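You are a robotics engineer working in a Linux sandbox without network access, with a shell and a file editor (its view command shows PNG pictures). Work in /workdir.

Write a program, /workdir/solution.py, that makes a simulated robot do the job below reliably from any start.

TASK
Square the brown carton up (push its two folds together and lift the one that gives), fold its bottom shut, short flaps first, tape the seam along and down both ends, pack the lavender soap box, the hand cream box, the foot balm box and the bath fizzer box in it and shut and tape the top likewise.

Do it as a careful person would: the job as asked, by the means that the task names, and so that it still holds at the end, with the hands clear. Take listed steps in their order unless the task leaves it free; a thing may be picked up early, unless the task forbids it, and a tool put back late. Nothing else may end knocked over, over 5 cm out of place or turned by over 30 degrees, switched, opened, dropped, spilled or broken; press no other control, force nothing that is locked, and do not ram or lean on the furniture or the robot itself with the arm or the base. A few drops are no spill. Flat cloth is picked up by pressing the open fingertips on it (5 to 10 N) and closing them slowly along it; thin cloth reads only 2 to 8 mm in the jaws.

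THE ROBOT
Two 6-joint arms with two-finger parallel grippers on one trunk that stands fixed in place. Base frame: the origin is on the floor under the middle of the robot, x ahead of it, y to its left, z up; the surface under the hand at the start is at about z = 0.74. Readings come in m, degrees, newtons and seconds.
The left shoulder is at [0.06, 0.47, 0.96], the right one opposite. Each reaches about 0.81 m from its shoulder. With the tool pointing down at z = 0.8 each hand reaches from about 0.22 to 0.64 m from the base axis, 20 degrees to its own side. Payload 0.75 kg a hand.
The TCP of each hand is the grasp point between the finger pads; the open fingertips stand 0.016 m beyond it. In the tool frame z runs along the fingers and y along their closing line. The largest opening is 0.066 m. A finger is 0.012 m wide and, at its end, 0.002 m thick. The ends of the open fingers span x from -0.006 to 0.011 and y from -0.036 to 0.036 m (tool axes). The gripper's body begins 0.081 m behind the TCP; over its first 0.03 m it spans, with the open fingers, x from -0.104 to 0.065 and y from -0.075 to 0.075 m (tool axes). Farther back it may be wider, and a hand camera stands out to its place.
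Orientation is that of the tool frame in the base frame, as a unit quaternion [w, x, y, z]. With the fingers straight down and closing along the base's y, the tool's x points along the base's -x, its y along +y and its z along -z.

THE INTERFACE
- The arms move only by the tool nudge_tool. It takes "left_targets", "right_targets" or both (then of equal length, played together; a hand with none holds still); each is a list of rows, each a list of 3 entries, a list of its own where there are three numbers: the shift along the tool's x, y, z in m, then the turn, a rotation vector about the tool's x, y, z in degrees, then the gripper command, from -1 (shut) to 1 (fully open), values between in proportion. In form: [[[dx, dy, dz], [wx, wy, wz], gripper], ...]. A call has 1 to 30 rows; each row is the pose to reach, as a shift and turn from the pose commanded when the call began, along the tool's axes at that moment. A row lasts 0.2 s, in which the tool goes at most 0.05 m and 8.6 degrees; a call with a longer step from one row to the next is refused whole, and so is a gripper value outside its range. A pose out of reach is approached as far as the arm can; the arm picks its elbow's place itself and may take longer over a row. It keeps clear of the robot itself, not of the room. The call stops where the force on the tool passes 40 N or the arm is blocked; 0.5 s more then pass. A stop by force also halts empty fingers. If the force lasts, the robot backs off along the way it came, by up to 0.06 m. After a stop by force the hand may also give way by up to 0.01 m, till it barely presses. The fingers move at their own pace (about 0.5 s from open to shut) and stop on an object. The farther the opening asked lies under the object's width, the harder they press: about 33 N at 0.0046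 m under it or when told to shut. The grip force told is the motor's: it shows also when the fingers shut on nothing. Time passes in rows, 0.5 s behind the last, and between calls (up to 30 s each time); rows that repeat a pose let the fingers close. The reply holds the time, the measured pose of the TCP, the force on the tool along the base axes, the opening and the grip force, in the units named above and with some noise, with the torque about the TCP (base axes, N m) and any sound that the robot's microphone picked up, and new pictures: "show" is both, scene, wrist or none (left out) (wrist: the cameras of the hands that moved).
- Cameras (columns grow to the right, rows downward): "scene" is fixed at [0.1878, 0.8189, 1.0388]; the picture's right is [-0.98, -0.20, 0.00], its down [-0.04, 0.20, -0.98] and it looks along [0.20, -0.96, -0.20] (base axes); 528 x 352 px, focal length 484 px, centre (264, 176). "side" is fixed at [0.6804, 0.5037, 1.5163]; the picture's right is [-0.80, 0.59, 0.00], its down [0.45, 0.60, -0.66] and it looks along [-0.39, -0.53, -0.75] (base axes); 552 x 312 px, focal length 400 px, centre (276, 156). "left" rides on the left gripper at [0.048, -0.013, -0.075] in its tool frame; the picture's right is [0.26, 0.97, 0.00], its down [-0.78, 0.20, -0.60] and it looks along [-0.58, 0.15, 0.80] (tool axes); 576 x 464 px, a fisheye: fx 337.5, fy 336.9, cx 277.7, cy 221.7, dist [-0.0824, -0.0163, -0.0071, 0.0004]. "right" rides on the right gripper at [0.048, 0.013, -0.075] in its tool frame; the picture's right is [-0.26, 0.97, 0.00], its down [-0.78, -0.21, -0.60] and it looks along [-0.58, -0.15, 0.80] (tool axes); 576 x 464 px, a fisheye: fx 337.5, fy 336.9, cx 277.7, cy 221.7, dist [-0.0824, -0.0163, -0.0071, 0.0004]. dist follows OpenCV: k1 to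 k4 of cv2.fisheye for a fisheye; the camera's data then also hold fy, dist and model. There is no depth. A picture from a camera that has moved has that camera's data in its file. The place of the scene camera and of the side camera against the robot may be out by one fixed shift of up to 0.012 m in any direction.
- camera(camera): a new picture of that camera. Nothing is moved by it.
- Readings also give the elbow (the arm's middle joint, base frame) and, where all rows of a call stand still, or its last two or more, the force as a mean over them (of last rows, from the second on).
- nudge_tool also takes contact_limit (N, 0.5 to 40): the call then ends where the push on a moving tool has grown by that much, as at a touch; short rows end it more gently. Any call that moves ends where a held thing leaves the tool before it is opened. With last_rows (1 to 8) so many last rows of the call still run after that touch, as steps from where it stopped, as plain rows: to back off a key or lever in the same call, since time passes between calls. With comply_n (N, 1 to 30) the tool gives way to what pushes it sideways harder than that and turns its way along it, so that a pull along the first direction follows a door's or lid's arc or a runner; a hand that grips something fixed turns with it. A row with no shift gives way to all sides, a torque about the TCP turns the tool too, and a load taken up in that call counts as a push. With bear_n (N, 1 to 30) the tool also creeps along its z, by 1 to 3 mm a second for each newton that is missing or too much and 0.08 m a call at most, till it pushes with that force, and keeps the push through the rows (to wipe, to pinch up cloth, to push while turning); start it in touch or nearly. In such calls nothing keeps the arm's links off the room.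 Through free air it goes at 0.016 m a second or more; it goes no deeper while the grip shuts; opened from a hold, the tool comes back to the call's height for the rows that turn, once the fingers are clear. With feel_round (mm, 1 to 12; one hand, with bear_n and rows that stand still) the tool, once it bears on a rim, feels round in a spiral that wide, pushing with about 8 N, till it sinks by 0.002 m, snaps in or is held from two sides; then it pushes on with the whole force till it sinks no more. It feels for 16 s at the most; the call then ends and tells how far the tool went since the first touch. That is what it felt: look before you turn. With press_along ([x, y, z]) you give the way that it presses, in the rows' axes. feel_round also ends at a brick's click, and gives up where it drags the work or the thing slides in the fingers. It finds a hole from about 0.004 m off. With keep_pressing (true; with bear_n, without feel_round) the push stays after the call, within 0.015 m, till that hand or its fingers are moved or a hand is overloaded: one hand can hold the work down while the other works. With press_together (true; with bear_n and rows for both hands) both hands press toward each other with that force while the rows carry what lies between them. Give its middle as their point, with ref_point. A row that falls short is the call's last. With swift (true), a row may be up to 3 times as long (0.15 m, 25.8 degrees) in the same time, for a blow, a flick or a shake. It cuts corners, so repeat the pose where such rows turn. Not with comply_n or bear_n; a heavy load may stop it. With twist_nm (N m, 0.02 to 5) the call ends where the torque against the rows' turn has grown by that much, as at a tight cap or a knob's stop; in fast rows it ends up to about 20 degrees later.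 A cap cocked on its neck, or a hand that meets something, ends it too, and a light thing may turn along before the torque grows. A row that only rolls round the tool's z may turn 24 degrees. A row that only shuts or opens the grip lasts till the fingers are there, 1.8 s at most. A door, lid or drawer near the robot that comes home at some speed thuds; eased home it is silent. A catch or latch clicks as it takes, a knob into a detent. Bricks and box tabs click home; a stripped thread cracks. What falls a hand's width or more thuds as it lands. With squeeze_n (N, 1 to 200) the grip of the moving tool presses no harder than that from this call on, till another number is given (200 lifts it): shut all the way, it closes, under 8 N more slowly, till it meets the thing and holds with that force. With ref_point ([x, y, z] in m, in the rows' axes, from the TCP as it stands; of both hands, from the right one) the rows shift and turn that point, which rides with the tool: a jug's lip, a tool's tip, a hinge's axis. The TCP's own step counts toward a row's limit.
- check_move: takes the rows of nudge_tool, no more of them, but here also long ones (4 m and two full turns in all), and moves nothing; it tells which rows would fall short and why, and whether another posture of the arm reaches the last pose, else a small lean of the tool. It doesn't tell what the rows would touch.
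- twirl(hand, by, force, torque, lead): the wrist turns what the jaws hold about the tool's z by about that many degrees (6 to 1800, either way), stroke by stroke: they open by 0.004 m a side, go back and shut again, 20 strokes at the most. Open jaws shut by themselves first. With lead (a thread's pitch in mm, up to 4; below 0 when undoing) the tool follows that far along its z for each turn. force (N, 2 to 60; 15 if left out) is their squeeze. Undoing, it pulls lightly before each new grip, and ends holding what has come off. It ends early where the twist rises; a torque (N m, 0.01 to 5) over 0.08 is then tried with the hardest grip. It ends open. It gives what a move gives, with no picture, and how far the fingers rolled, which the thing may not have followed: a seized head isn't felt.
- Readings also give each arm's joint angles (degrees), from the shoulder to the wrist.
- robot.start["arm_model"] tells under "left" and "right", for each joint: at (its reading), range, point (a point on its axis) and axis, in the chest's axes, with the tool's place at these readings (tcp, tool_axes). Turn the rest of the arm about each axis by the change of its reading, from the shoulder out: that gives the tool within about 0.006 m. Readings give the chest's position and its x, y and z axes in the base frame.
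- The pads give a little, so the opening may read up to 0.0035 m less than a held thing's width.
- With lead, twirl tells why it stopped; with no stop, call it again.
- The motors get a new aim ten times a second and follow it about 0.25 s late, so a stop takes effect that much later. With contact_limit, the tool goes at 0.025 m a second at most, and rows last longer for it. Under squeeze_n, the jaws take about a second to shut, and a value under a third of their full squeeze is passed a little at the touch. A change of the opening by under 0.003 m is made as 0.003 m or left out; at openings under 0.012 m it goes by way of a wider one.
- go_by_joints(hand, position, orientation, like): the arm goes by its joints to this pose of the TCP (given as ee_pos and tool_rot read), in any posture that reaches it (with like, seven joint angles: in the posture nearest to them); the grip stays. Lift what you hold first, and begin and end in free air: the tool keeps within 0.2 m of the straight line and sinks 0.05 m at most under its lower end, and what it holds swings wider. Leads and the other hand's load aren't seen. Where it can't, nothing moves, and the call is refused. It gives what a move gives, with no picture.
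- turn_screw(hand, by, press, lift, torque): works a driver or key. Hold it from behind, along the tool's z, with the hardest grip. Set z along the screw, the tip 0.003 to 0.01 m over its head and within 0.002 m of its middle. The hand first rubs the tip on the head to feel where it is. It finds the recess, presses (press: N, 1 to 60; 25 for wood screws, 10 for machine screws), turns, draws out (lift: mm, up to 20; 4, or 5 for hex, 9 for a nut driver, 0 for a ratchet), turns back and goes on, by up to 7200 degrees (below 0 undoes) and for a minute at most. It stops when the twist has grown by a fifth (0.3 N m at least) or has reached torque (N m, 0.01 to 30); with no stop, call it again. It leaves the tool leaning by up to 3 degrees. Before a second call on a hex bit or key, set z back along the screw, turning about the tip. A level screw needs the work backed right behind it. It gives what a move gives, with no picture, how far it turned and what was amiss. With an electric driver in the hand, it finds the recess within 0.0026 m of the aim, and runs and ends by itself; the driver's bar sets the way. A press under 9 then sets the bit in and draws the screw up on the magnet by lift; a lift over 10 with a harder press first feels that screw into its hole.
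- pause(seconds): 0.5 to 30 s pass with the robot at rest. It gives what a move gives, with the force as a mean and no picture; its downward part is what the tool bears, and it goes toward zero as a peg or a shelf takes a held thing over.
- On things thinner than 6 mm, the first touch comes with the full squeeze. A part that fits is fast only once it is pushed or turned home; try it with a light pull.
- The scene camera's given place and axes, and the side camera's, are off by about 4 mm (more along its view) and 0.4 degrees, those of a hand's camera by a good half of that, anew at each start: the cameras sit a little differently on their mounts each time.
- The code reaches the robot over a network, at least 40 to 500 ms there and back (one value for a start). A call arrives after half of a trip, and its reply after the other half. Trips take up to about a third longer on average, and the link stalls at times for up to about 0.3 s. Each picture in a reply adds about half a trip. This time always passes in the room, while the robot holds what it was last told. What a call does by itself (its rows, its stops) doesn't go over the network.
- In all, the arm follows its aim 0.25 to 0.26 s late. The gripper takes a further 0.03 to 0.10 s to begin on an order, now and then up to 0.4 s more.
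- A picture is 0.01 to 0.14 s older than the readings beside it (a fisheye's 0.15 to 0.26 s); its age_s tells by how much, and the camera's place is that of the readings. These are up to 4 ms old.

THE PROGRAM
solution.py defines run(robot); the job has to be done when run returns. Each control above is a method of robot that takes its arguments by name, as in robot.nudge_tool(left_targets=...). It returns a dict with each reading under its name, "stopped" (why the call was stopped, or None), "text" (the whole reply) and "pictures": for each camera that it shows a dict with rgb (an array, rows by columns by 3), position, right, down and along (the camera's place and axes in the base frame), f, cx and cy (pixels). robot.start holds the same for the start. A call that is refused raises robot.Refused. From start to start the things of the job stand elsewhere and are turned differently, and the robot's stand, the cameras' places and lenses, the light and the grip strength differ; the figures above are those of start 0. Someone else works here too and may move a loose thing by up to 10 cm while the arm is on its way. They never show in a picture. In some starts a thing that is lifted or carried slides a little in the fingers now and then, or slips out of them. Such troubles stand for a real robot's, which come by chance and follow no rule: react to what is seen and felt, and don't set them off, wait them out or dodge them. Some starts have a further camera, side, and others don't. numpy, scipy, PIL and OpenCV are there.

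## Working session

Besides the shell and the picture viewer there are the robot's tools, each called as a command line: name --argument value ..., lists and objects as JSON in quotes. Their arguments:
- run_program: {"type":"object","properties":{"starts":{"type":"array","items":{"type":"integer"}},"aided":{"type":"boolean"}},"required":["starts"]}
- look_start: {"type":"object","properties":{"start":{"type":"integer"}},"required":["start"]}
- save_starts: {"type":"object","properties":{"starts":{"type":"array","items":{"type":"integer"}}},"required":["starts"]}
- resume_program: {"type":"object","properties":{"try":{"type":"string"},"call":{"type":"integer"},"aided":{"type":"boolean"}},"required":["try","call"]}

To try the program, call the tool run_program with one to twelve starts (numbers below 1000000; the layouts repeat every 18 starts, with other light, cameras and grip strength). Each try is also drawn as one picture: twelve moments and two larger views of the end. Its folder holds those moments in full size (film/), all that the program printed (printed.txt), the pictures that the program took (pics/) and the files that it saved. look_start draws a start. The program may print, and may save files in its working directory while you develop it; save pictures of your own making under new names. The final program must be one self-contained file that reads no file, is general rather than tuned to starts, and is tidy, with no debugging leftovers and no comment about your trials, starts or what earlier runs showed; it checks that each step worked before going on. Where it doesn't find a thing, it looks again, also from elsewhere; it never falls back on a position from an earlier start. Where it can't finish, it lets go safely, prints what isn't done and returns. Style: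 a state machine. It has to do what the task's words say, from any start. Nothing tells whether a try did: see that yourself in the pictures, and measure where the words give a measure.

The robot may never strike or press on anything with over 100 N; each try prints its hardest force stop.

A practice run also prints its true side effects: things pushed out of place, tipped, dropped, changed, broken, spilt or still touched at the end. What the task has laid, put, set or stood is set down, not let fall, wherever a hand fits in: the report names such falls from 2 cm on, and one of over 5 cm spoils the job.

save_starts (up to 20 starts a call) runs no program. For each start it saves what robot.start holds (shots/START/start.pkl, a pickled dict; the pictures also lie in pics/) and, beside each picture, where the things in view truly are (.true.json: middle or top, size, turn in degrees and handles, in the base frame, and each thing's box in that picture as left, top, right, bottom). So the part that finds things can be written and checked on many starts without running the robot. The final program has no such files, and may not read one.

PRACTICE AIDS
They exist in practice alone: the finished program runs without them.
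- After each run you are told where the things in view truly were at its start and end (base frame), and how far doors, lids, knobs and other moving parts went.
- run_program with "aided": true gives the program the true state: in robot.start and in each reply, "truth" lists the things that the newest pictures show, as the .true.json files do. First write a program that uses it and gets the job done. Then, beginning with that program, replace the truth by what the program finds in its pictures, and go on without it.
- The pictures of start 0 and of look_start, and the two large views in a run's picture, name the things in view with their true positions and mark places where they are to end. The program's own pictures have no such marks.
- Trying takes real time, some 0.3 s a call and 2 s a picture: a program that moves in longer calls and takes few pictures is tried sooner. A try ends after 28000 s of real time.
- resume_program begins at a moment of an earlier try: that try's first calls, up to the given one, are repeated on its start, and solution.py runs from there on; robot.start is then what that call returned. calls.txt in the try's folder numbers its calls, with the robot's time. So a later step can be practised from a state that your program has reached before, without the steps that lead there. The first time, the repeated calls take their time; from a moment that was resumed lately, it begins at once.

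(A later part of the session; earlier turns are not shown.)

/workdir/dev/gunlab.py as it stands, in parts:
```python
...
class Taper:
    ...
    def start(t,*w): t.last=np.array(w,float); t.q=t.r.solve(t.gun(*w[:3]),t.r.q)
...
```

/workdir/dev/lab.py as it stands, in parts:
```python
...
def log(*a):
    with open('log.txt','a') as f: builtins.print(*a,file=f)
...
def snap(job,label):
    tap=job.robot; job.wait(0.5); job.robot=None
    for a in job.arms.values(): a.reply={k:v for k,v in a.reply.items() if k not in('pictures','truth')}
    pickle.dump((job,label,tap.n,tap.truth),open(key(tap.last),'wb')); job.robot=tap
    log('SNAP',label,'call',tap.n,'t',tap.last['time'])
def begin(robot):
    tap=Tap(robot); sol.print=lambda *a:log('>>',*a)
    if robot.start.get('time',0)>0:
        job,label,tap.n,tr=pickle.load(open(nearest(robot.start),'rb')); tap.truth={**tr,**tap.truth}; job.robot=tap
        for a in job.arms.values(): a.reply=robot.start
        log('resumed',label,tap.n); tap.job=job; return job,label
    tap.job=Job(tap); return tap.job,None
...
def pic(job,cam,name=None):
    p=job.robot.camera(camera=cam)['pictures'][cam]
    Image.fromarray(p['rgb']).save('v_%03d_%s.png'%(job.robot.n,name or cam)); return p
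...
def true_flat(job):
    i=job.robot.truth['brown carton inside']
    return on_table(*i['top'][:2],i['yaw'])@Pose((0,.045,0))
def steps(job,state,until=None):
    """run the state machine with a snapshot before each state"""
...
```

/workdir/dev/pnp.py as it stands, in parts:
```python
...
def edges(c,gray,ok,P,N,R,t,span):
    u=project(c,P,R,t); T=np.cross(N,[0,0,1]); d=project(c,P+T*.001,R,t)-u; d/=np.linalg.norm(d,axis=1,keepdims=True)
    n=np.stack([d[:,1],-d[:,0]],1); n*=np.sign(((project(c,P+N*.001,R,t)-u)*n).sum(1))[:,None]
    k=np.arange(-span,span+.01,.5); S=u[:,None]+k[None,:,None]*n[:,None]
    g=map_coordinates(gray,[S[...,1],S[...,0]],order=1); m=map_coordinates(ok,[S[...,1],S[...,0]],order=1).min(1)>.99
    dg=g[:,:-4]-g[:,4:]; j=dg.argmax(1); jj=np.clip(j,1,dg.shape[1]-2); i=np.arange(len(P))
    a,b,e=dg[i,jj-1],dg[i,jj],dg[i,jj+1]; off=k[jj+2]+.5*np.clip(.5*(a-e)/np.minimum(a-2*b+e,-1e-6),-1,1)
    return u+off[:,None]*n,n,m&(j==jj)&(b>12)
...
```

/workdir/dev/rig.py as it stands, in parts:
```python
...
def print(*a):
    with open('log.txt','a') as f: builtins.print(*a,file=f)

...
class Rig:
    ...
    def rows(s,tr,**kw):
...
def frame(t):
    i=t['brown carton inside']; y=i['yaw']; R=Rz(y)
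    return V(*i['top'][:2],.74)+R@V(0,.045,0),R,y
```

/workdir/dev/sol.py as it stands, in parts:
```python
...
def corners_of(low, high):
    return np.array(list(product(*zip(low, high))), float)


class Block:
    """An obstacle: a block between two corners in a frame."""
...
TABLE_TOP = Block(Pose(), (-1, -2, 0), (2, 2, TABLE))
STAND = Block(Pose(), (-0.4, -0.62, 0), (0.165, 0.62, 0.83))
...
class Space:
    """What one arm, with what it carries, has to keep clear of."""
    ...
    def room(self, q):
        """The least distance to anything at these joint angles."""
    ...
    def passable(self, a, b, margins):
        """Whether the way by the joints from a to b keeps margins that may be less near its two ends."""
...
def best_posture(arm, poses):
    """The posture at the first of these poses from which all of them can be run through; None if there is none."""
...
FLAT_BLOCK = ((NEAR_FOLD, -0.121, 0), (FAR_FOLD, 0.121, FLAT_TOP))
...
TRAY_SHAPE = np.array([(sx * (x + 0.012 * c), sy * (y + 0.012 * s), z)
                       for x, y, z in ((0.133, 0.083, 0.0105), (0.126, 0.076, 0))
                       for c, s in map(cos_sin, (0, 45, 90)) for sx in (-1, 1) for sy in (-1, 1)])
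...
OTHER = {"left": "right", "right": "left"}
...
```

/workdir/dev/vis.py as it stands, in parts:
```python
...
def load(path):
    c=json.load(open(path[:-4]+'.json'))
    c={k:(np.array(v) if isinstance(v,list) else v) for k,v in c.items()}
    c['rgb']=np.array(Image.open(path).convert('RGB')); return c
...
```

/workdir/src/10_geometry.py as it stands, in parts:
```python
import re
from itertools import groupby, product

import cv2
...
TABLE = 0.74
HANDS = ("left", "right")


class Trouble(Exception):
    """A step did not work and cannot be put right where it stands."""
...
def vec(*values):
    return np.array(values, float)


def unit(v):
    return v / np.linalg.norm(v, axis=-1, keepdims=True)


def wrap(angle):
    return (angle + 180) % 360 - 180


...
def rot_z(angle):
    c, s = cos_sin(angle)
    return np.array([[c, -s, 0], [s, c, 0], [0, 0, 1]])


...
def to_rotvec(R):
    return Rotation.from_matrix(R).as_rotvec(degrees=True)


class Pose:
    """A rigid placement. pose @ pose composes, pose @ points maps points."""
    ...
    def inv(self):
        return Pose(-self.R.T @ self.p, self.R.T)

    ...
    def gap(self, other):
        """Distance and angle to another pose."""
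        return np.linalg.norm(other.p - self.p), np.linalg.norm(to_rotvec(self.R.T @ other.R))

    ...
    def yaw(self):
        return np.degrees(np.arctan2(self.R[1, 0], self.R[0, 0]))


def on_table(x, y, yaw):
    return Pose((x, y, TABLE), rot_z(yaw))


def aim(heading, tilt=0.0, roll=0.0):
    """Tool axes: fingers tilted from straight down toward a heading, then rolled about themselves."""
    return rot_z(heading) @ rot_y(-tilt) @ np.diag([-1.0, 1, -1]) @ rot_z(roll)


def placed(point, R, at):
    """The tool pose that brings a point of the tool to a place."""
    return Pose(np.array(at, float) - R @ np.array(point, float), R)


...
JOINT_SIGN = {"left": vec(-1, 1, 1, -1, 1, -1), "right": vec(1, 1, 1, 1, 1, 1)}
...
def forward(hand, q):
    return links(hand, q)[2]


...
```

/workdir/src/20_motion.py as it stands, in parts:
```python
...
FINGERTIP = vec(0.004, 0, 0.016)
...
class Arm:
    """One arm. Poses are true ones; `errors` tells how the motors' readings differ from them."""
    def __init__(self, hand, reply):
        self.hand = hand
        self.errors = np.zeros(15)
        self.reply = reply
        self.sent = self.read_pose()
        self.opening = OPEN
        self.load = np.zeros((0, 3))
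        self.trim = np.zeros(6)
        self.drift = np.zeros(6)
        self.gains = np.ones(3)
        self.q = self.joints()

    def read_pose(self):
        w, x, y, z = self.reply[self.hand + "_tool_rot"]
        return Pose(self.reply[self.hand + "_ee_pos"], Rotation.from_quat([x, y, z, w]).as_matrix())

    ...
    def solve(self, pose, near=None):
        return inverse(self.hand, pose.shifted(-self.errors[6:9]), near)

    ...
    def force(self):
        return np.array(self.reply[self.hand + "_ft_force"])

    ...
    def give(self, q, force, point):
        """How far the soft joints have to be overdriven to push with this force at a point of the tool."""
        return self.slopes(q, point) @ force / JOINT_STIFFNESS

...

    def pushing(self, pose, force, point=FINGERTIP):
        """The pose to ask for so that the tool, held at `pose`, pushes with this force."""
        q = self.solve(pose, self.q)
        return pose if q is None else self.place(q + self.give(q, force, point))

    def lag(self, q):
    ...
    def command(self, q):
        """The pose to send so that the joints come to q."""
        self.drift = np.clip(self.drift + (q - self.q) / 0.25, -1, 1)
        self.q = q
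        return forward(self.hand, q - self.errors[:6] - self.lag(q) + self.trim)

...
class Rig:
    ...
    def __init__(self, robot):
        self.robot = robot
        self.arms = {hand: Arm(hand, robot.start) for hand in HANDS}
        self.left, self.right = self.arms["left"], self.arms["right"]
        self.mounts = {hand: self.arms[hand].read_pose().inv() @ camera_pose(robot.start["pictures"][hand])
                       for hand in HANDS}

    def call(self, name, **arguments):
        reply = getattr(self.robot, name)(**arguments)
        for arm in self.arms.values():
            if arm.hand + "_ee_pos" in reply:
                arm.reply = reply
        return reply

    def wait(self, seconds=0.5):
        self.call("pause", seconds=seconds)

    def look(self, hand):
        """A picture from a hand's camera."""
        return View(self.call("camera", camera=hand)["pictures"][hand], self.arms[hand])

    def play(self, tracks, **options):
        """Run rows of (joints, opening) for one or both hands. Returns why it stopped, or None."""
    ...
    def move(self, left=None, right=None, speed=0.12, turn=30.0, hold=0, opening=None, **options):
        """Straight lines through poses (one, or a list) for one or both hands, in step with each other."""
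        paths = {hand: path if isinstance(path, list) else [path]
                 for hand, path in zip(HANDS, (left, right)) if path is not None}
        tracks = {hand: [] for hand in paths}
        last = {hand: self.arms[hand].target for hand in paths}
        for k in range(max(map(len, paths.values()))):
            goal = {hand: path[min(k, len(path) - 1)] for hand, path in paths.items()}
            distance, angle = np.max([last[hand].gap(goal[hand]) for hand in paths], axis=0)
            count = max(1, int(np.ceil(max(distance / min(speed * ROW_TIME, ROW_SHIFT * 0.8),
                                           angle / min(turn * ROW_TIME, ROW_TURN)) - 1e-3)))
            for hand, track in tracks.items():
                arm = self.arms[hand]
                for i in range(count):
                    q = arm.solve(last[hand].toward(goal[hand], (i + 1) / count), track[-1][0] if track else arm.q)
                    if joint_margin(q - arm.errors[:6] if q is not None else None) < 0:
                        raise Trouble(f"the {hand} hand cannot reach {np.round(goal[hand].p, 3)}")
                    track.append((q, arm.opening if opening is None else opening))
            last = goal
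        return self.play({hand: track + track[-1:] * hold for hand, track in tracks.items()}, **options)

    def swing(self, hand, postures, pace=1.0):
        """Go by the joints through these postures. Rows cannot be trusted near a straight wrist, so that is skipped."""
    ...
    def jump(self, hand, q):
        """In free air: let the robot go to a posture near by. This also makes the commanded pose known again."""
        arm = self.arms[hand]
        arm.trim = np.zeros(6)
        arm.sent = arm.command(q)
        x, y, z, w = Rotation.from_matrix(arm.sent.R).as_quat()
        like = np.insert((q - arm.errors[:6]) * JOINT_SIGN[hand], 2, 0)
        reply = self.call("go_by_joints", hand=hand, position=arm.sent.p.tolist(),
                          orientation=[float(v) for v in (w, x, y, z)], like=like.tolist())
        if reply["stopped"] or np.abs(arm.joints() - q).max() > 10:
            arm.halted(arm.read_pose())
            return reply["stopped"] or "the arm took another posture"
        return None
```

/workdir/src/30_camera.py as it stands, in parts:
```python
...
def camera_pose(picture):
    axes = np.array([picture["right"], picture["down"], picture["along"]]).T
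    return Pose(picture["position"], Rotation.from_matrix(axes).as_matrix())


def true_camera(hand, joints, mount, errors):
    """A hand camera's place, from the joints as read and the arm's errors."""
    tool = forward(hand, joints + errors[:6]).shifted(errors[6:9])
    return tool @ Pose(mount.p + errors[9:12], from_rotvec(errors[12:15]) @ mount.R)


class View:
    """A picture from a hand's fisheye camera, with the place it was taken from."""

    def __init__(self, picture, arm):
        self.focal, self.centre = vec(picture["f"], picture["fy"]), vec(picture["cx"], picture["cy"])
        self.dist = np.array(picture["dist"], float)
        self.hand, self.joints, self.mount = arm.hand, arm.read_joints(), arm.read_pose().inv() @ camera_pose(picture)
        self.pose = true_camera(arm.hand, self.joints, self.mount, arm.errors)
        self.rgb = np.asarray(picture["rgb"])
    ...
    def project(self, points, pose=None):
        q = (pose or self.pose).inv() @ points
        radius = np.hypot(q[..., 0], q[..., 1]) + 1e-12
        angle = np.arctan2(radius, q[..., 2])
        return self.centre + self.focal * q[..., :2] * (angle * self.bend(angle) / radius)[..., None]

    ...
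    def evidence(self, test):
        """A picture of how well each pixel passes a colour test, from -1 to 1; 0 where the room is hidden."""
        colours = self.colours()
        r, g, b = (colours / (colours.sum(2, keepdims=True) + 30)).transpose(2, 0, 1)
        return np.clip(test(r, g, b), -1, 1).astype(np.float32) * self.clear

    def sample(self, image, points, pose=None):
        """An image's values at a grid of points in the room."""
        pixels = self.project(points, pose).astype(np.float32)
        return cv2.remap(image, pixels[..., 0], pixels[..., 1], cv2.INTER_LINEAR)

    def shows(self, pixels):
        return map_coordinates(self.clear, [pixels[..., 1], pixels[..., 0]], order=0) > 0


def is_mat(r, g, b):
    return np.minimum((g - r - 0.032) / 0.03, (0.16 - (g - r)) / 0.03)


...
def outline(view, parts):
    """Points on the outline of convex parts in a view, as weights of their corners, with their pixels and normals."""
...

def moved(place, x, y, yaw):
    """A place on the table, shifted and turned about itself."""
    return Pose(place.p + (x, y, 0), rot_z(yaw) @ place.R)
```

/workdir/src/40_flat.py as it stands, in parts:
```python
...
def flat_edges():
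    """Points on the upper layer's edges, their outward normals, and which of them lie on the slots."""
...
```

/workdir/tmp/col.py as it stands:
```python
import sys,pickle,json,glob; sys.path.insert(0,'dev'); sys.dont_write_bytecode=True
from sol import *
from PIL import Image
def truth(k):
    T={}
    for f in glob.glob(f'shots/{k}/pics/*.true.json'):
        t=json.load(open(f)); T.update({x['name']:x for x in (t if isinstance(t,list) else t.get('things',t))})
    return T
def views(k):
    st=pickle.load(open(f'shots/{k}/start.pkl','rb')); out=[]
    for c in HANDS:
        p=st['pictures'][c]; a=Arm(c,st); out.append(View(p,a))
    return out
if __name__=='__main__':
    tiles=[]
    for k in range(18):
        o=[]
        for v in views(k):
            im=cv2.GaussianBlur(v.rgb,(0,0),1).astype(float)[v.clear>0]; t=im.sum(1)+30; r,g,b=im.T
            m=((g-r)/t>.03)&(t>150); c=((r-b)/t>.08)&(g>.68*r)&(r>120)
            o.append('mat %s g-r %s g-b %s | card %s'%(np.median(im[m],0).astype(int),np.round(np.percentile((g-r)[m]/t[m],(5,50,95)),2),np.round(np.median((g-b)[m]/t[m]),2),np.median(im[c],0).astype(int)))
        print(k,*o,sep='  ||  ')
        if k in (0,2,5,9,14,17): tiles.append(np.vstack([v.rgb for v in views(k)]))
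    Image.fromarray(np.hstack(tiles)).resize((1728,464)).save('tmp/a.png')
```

View /workdir/tmp/a.png

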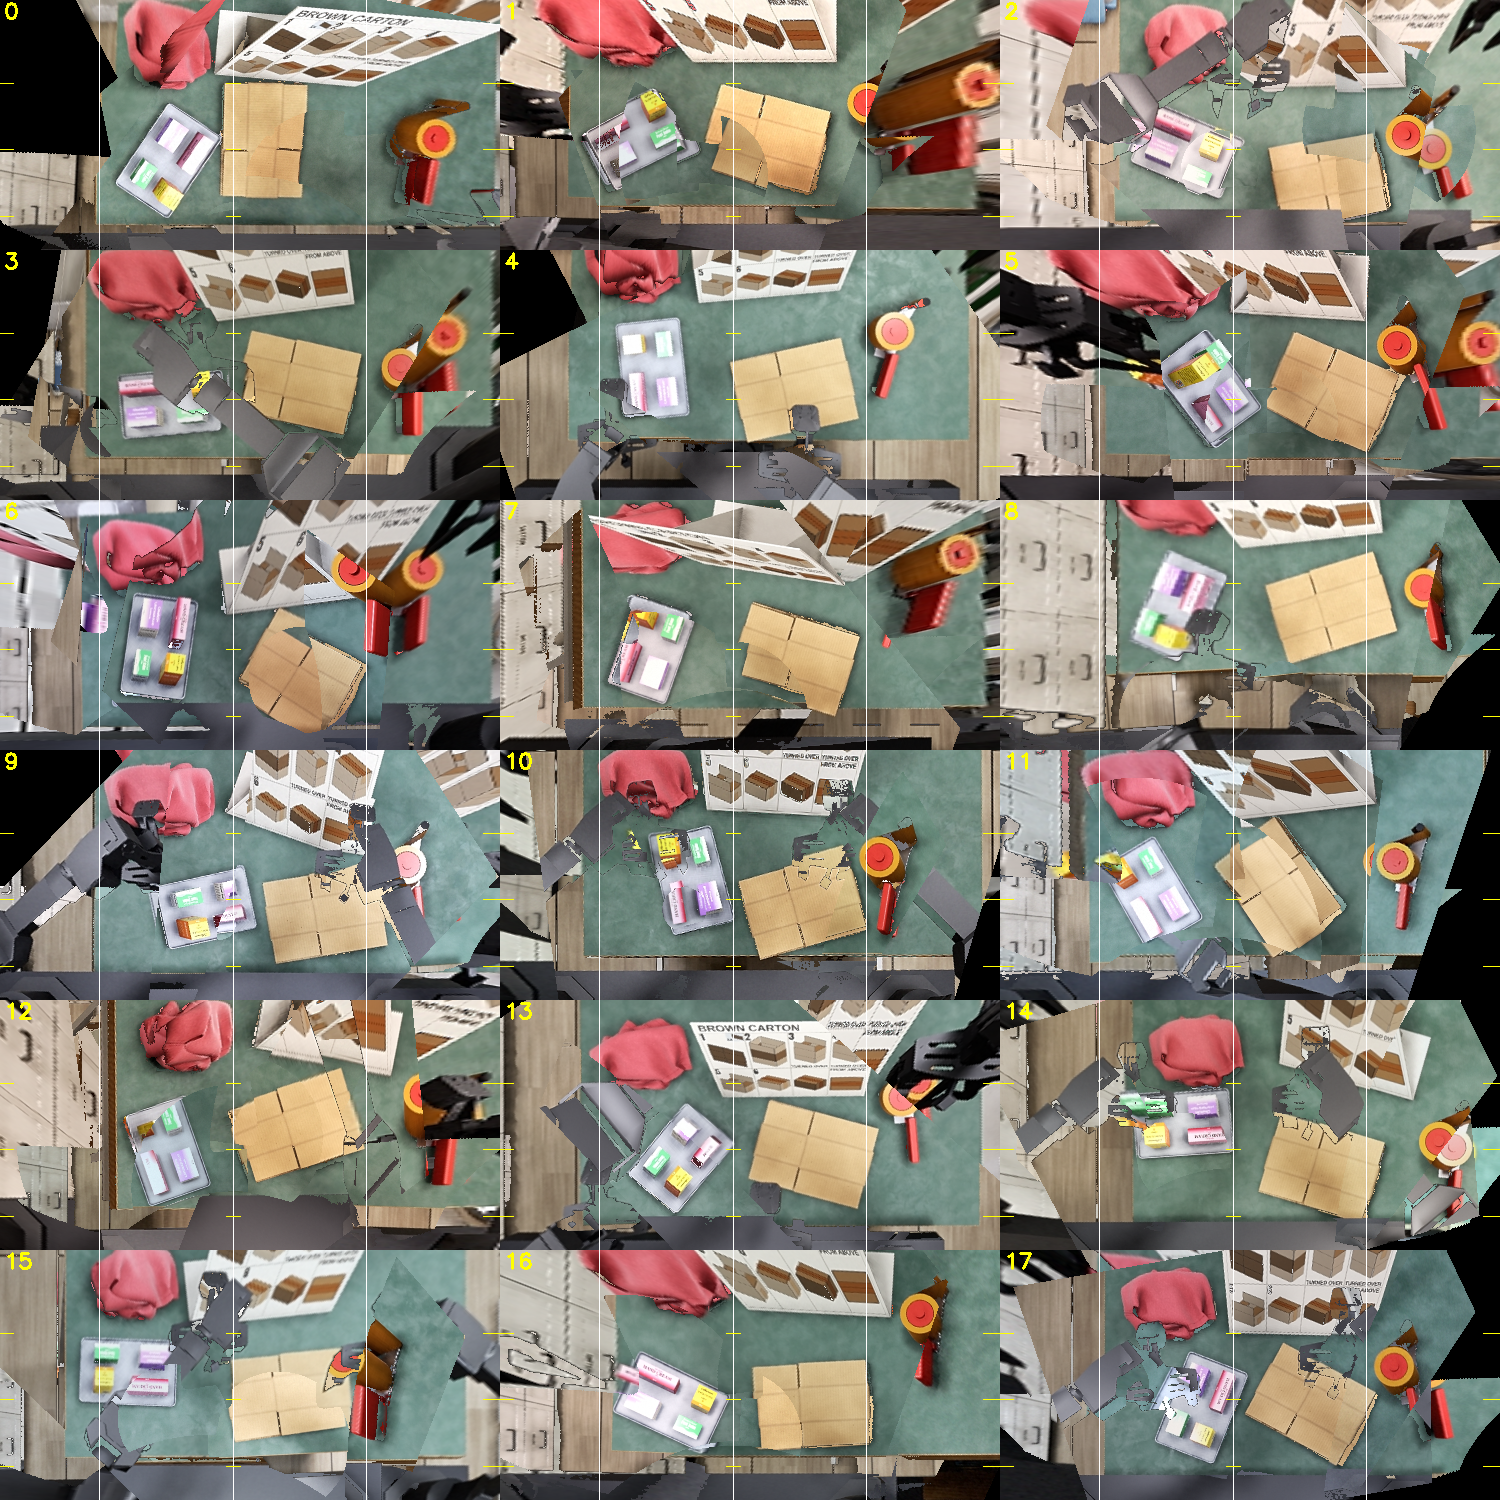

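```bash
cd /workdir; df -h /workdir /tmp | tail -2; du -sh runs snaps; python3 - <<'E'
import re
p='/workdir/src/10_geometry.py'; s=open(p).read()
s=s.replace('''def on_table(x, y, yaw):''','''class Touch(Pose):
    """The tool pose that brings a point of the tool to a place in a frame, where it is to push with a force."""

    def __init__(self, frame, point, R, at, force=(0, 0, 0)):
        pose = frame @ placed(point, R, at)
        super().__init__(pose.p, pose.R)
        self.point, self.force = np.array(point, float), frame.R @ force


def on_table(x, y, yaw):''')
s=s.replace('''def aim(heading''','''def moved(place, x, y, yaw):
    """A place shifted over the table and turned about itself."""
    return Pose(place.p + (x, y, 0), rot_z(yaw) @ place.R)


def bearing(v):
    return np.degrees(np.arctan2(v[1], v[0]))


def aim(heading''')
s=s.replace("return np.degrees(np.arctan2(self.R[1, 0], self.R[0, 0]))","return bearing(self.R[:, 0])")
s=s.replace("import re\nfrom itertools","import re\nfrom collections import namedtuple\nfrom itertools")
s=s.replace('HANDS = ("left", "right")','HANDS = ("left", "right")\nOTHER = {"left": "right", "right": "left"}')
open(p,'w').write(s)

p='/workdir/src/20_motion.py'; s=open(p).read()
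s=s.replace('''    def pushing(self, pose, force, point=FINGERTIP):
        """The pose to ask for so that the tool, held at `pose`, pushes with this force."""
        q = self.solve(pose, self.q)
        return pose if q is None else self.place(q + self.give(q, force, point))
''','''    def pushing(self, pose):
        """The pose to ask for so that the tool pushes as a touch demands."""
        q = self.solve(pose, self.q) if isinstance(pose, Touch) else None
        return pose if q is None else self.place(q + self.give(q, pose.force, pose.point))
''')
s=s.replace('''        paths = {hand: path if isinstance(path, list) else [path]
''','''        paths = {hand: list(map(self.arms[hand].pushing, path if isinstance(path, list) else [path]))
''')
s=s.replace('''        arm.trim = np.zeros(6)
        arm.sent = arm.command(q)
        x, y, z, w = Rotation.from_matrix(arm.sent.R).as_quat()
        like = np.insert((q - arm.errors[:6]) * JOINT_SIGN[hand], 2, 0)
        reply = self.call("go_by_joints", hand=hand, position=arm.sent.p.tolist(),
                          orientation=[float(v) for v in (w, x, y, z)], like=like.tolist())
''','''        start, arm.trim = arm.q, np.zeros(6)
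        goal = arm.command(q)
        x, y, z, w = Rotation.from_matrix(goal.R).as_quat()
        like = np.insert((q - arm.errors[:6]) * JOINT_SIGN[hand], 2, 0)
        try:
            reply = self.call("go_by_joints", hand=hand, position=goal.p.tolist(),
                              orientation=[float(v) for v in (w, x, y, z)], like=like.tolist())
        except self.robot.Refused:
            count = 2 + int(np.abs(q - start).max() / 2)
            return self.play({hand: [(between, arm.opening) for between in np.linspace(start, q, count)]})
        arm.sent = goal
''')
s=s.replace('''        """A picture from a hand's camera."""
        return View(self.call("camera", camera=hand)["pictures"][hand], self.arms[hand])''','''        """A picture from a hand's camera, taken when the hand has come to rest."""
        self.wait()
        return View(self.call("camera", camera=hand)["pictures"][hand], self.arms[hand])''')
s=s.replace('''        self.mounts = {hand: self.arms[hand].read_pose().inv() @ camera_pose(robot.start["pictures"][hand])
                       for hand in HANDS}
''','')
s=s.replace('''        self.gains = np.ones(3)
''','''        self.gains = np.ones(3)
        self.lens = View(reply["pictures"][hand], self)
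''')
open(p,'w').write(s)

p='/workdir/src/30_camera.py'; s=open(p).read()
s=s[:s.index('\n\ndef moved(')]
s=s.replace('''    return np.minimum((g - r - 0.032) / 0.03, (0.16 - (g - r)) / 0.03)
''','''    return np.minimum(g - r - 0.032, 0.16 - (g - r)) / 0.03
''')
s=s.replace('''class View:''','''Sighting = namedtuple("Sighting", "hand joints mount camera thing")


class View:''') if 0 else s
open(p,'w').write(s)
E
cat > src/45_table.py <<'E'


# --------------------------------------------------------------- the table

CLUTTER_HEIGHT = 0.28


class Table:
    """What the pictures show of the table: its outline, and the line behind which other things stand on it."""

    def __init__(self, views, footprints):
        xs, self.ys = np.arange(0.1, 0.9, 0.005), np.arange(-0.95, 0.8, 0.005)
        x, y = np.meshgrid(xs, self.ys)
        grid, votes = np.stack([x, y, np.full_like(x, TABLE)], -1), 0
        for view in views:
            steep = unit(view.pose.p - grid)[..., 2] > 0.45
            votes = votes + steep * (view.sample(view.evidence(is_mat), grid) > 0.6)
        free = cv2.morphologyEx((votes > len(views) // 20).astype(np.uint8), cv2.MORPH_OPEN, np.ones((3, 3)))
        _, labels, sizes, _ = cv2.connectedComponentsWithStats(free)
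        free &= sizes[labels, cv2.CC_STAT_AREA] > 300
        if not free.any():
            raise Trouble("the table does not show in the pictures")
        self.outline = cv2.convexHull(grid[free > 0][:, :2].astype(np.float32))
        for corners in footprints:
            hull = cv2.convexHull(np.round((corners[:, :2] - grid[0, 0, :2]) / 0.005).astype(np.int32))
            cv2.fillConvexPoly(free, hull, 1)
        low, high = self.outline[:, 0].min(0), self.outline[:, 0].max(0)
        taken = (free == 0) & (x > low[0] + 0.15) & (y > low[1]) & (y < high[1])
        taken = cv2.morphologyEx(taken.astype(np.uint8), cv2.MORPH_OPEN, np.ones((13, 13)))
        far = np.where(taken.any(1), xs[taken.argmax(1)], xs[-1])
        self.far = (far + 2 * np.abs(self.ys[:, None] - self.ys)).min(1)

    def depth(self, points):
        """How far the outermost of these points lies within the table's edges."""
        return min(cv2.pointPolygonTest(self.outline, (float(x), float(y)), True) for x, y, _ in points)

    def distance(self, points):
        """The least distance to the things at the back, which are taken to lean away like the leaflet."""
        x, y, z = (points - (0, 0, TABLE)).T
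        return np.maximum(0.89 * (np.interp(y, self.ys, self.far) + 0.5 * z - x), z - CLUTTER_HEIGHT).min()
E
cat > src/50_views.py <<'E'


# ------------------------------------------------------------- calibration
# An arm's 15 errors: six joint offsets, a shift of its base, and a shift and a turn of its camera on the hand.

ERROR_SPREAD = vec(0.6, 0.6, 0.6, 4, 4, 4, 0.015, 0.015, 0.015, 0.003, 0.003, 0.003, 0.3, 0.3, 0.3)
USUAL_POSTURE = {"left": vec(-50, 25, 85, 0, 70, -50), "right": vec(35, 20, 95, 0, 65, 35)}

# One look at a thing of known shape: the camera's pose in the thing's frame, and a name for the place it lay in.
Sighting = namedtuple("Sighting", "hand joints mount camera place")


def viewing_postures(space, points, distances, count, share=0.62):
    """Postures, drawn at random, from which a hand's camera sees at least a share of these points."""
    arm, lens, found = space.arm, space.arm.lens, []
    rng, middle = np.random.default_rng(0), (points.min(0) + points.max(0)) / 2
    for _ in range(9000):
        R = aim(rng.uniform(-180, 180), rng.uniform(0, 80), rng.uniform(-180, 180))
        sight = R @ lens.mount.R @ unit(vec(rng.uniform(-0.1, 0.1), rng.uniform(-0.3, 0.05), 1))
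        pose = placed(lens.mount.p, R, middle - sight * rng.uniform(*distances))
        q = arm.solve(pose) if sight[2] < -0.6 else None
        if q is None or q[2] < 35 or not 20 < q[4] < 112 or abs(q[3]) > 85:
            continue
        if lens.shows(lens.project(points, pose @ lens.mount)).mean() >= share and space.room(q) > 0.03:
            found.append(q)
            if len(found) == count:
                break
    return found


def telling_tour(space, postures, count):
    """Those of the postures that tell most about the arm's errors, in an order that can be travelled."""
    arm = space.arm

    def slopes(q):
        exact = true_camera(arm.hand, q, arm.lens.mount, np.zeros(15))
        off = [true_camera(arm.hand, q, arm.lens.mount, e) @ exact.inv() for e in 0.01 * np.diag(ERROR_SPREAD)]
        middle = exact @ vec(0, 0, 0.27)
        return 100 * np.array([np.r_[(o @ middle - middle) / 0.0008, to_rotvec(o.R) / 0.2] for o in off])

    gains = [s @ s.T for s in map(slopes, postures)]
    known, last, tour = np.eye(15), arm.q, []
    for _ in range(count):
        worth = [np.linalg.slogdet(known + g)[1] - np.abs(q - last).max() / 300 for g, q in zip(gains, postures)]
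        best = next((i for i in np.argsort(worth)[::-1] if space.passable(last, postures[i], (0, 0))), None)
        if best is None:
            break
        known, last = known + gains.pop(best), postures.pop(best)
        tour.append(last)
    return tour


def fit_errors(sightings):
    """Both arms' errors by hand, the places by name, and each sighting's misfit."""
    first = {s.place: true_camera(*s[:3], np.zeros(15)) @ s.camera.inv() for s in sightings}
    aims = [s.camera @ vec(0, 0, 0.27) for s in sightings]

    def unpack(x):
        errors = {hand: x[15 * i:15 * i + 15] * ERROR_SPREAD for i, hand in enumerate(HANDS)}
        return errors, {name: on_table(*x[30 + 3 * i:33 + 3 * i] * (0.01, 0.01, 1)) for i, name in enumerate(first)}

    def misfit(x):
        (errors, places), rows = unpack(x), []
        for s, point in zip(sightings, aims):
            off = places[s.place].inv() @ true_camera(*s[:3], errors[s.hand]) @ s.camera.inv()
            rows += [(off @ point - point) / 0.0008, to_rotvec(off.R) / 0.2]
        for hand, q in USUAL_POSTURE.items():
            rows.append((forward(hand, q + errors[hand][:6]).p + errors[hand][6:9] - forward(hand, q).p) / 0.005)
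        return np.concatenate(rows + [x[:30]])

    x = np.r_[np.zeros(30), np.ravel([(*100 * place.p[:2], place.yaw) for place in first.values()])]
    for loss in ("linear", "soft_l1"):
        x = least_squares(misfit, x, loss=loss, f_scale=2.0, max_nfev=8).x
    return *unpack(x), np.linalg.norm(misfit(x)[:6 * len(sightings)].reshape(-1, 6), axis=1)


def explain(sightings):
    """Fit the errors; where they don't fit, allow for a thing having been moved between two sightings.

    Returns the sightings, with a new name for such a thing's earlier place, and the fit."""
    best = sightings, fit_errors(sightings)
    if best[1][2].max() > 12:
        seen = [best[1][1][s.place].inv() @ true_camera(*s[:3], best[1][0][s.hand]) @ s.camera.inv() for s in sightings]
        jumps = [(a.place == b.place) * np.dot(p.gap(q), (1, 0.002))
                 for a, b, p, q in zip(sightings, sightings[1:], seen, seen[1:])]
        for cut in np.argsort(jumps)[::-1][:3]:
            name = sightings[cut].place
            other = [s._replace(place=f"{name} before {cut}") if i <= cut and s.place == name else s
                     for i, s in enumerate(sightings)]
            fit = fit_errors(other)
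            if np.minimum(fit[2], 20).sum() < 0.75 * np.minimum(best[1][2], 20).sum():
                best = other, fit
    return best
E
cat > src/80_job.py <<'E'


# ----------------------------------------------------------------- the job

PARKED = {"left": Pose((0.30, 0.42, 1.06), aim(0)), "right": Pose((0.30, -0.45, 1.06), aim(0))}
LOW_THINGS = Block(Pose(), (-1, -2, 0), (2, 2, TABLE + 0.06))


class Job(Rig):
    """The state machine. Each state is a method that returns the name of the next one."""

    def __init__(self, robot):
        super().__init__(robot)
        self.table = self.flat = self.tray = None
        self.views, self.sightings = [], []
        self.things = {}

    def step(self, state):
        print(state.replace("_", " "))
        return getattr(self, state)()

    def blocks(self, *without):
        return [TABLE_TOP, STAND, self.table] + [block for name, blocks in self.things.items() if name not in without
                                                 for block in blocks]

    def space(self, hand, *without):
        return Space(self.arms[hand], self.blocks(*without), self.arms[OTHER[hand]], self.arms[hand].load)

    def travel(self, hand, goal, *without):
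        route = self.space(hand, *without).route(goal)
        if not route:
            raise Trouble(f"the {hand} hand finds no way to {np.round(self.arms[hand].place(goal).p, 3)}")
        if self.swing(hand, route):
            raise Trouble(f"the {hand} hand met something on its way")

    def go(self, hand, poses, *without):
        """Bring a hand round all obstacles to the first of these poses, in a posture that reaches the others too."""
        goal = best_posture(self.arms[hand], poses)
        if goal is None:
            raise Trouble(f"the {hand} hand cannot reach {np.round(poses[0].p, 3)}")
        self.travel(hand, goal, *without)

    def survey(self):
        """Look over the table from high up and find the flat carton and the tray roughly."""
        self.views = []
        for y, tilt in ((0.16, -20), (0.16, -38), (0.44, -20)):
            self.move(Pose((0.28, y, 1.08), aim(0, tilt)), Pose((0.28, -y - 0.04, 1.08), aim(0, tilt)), speed=0.2)
            self.views += [self.look(hand) for hand in HANDS]
        (self.flat, flat_score), (self.tray, tray_score) = (max(map(spot, self.views), key=lambda found: found[1])
                                                            for spot in (spot_flat, spot_tray))
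        print(flat_score, tray_score)
        if min(flat_score, tray_score) < 0.25:
            raise Trouble("the flat carton or the tray does not show")
        self.table = Table(self.views, [self.flat @ corners_of(*FLAT_BLOCK), self.tray @ TRAY_SHAPE])
        self.things = {"low things": [LOW_THINGS]}
        return "calibrate"

    def sight(self, hand, name, count):
        """Look at the flat carton or the tray from several postures."""
        shape, sight = {"flat": (flat_edges()[0][::6], sight_flat), "tray": (TRAY_SHAPE, sight_tray)}[name]
        place, space, found = getattr(self, name), self.space(hand), 0
        for q in telling_tour(space, viewing_postures(space, place @ shape, (0.21, 0.35), 70), count + 4):
            self.travel(hand, q)
            view = self.look(hand)
            self.views.append(view)
            camera = sight(view, place)
            if camera is not None:
                self.sightings.append(Sighting(hand, view.joints, view.mount, camera, name))
                found += 1
            if found == count:
                break
        self.go(hand, [PARKED[hand]])
        if found < count / 2:
            raise Trouble(f"the {hand} camera could not make out the {name}")

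    def learn(self):
        """Work out the arms' errors from all sightings so far."""
        self.sightings, (errors, places, misfit) = explain(self.sightings)
        print(len(self.sightings), np.round(misfit, 1), errors)
        for hand, arm in self.arms.items():
            arm.q = arm.q + errors[hand][:6] - arm.errors[:6]
            arm.errors = errors[hand]
        for view in self.views:
            view.pose = true_camera(view.hand, view.joints, view.mount, errors[view.hand])
        return places

    def calibrate(self):
        """Learn how far the motors' readings are out: the right arm's from the flat carton, the left's from the tray."""
        self.sight("right", "flat", 9)
        self.sight("left", "tray", 9)
        places = self.learn()
        self.flat, self.tray = places["flat"], places["tray"]
        self.table = Table(self.views, [self.flat @ corners_of(*FLAT_BLOCK), self.tray @ TRAY_SHAPE])
        return "take_stock"
E
sed -i 's/^    rng, middle = np.random.default_rng(0), (points/    rng, middle = np.random.default_rng(0), (points/' src/50_views.py
cat > dev/f1.py <<'E'
from lab import *
def run(robot):
    s,label=begin(robot); s.robot.verbose=False
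    try: steps(s,'survey','take_stock')
    except Trouble as e: log('TROUBLE',e); snap(s,'trouble')
    for c in ('scene',): pic(s,c)
    t=s.robot.truth; F=true_flat(s)
    log('flat',(s.flat.p-F.p)*1e3,s.flat.yaw-F.yaw,'tray',(s.tray.p-t['grey gift tray']['centre'])*1e3,wrap(2*(s.tray.yaw-t['grey gift tray']['yaw']))/2)
    s.robot,tap=None,s.robot; pickle.dump((s,tap.truth),open('job.pkl','wb'))
E
tmp/build.sh; tmp/use.sh f1; cat > tmp/q.py <<'E'
from col import *
import time
for k in (0,6,8):
    V=views(k); F=max(map(spot_flat,V),key=lambda f:f[1]); T=max(map(spot_tray,V),key=lambda f:f[1]); t0=time.time()
    tb=Table(V,[F[0]@corners_of(*FLAT_BLOCK),T[0]@TRAY_SHAPE]); print(k,tb.outline[:,0].min(0),tb.outline[:,0].max(0),np.round(tb.far[::20],2),time.time()-t0)
    st=pickle.load(open(f'shots/{k}/start.pkl','rb'))
    for h,pts in (('right',F[0]@flat_edges()[0][::6]),('left',T[0]@TRAY_SHAPE)):
        a=Arm(h,st); sp=Space(a,[LOW_THINGS,STAND,tb]); t0=time.time(); P=viewing_postures(sp,pts,(.21,.35),70); n=len(P); print(h,n,len(telling_tour(sp,P,13)),time.time()-t0)
E
python3 tmp/q.py
```

```text
/dev/vda        252G  2.6G   79G   4% /
/dev/vda        252G  2.6G   79G   4% /
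732M	runs
592K	snaps
0 [ 0.18  -0.725] [0.845 0.37 ] [0.9  0.72 0.52 0.46 0.34 0.43 0.45 0.59 0.61 0.62 0.63 0.58 0.44 0.38
 0.54 0.74 0.9  0.9 ] 0.05684828758239746
right 70 13 0.2974121570587158
left 70 13 0.3113975524902344
6 [ 0.13  -0.685] [0.815 0.46 ] [0.9  0.74 0.54 0.41 0.41 0.35 0.39 0.4  0.46 0.48 0.46 0.51 0.57 0.53
 0.46 0.64 0.84 0.9 ] 0.032376766204833984
right 70 13 0.2997920513153076
left 70 13 0.312854528427124
8 [ 0.315 -0.77 ] [0.895 0.42 ] [0.84 0.64 0.47 0.47 0.47 0.58 0.78 0.75 0.55 0.47 0.62 0.76 0.62 0.47
 0.54 0.74 0.9  0.9 ] 0.031311988830566406
right 70 13 0.3017861843109131
left 70 13 0.3467133045196533
```

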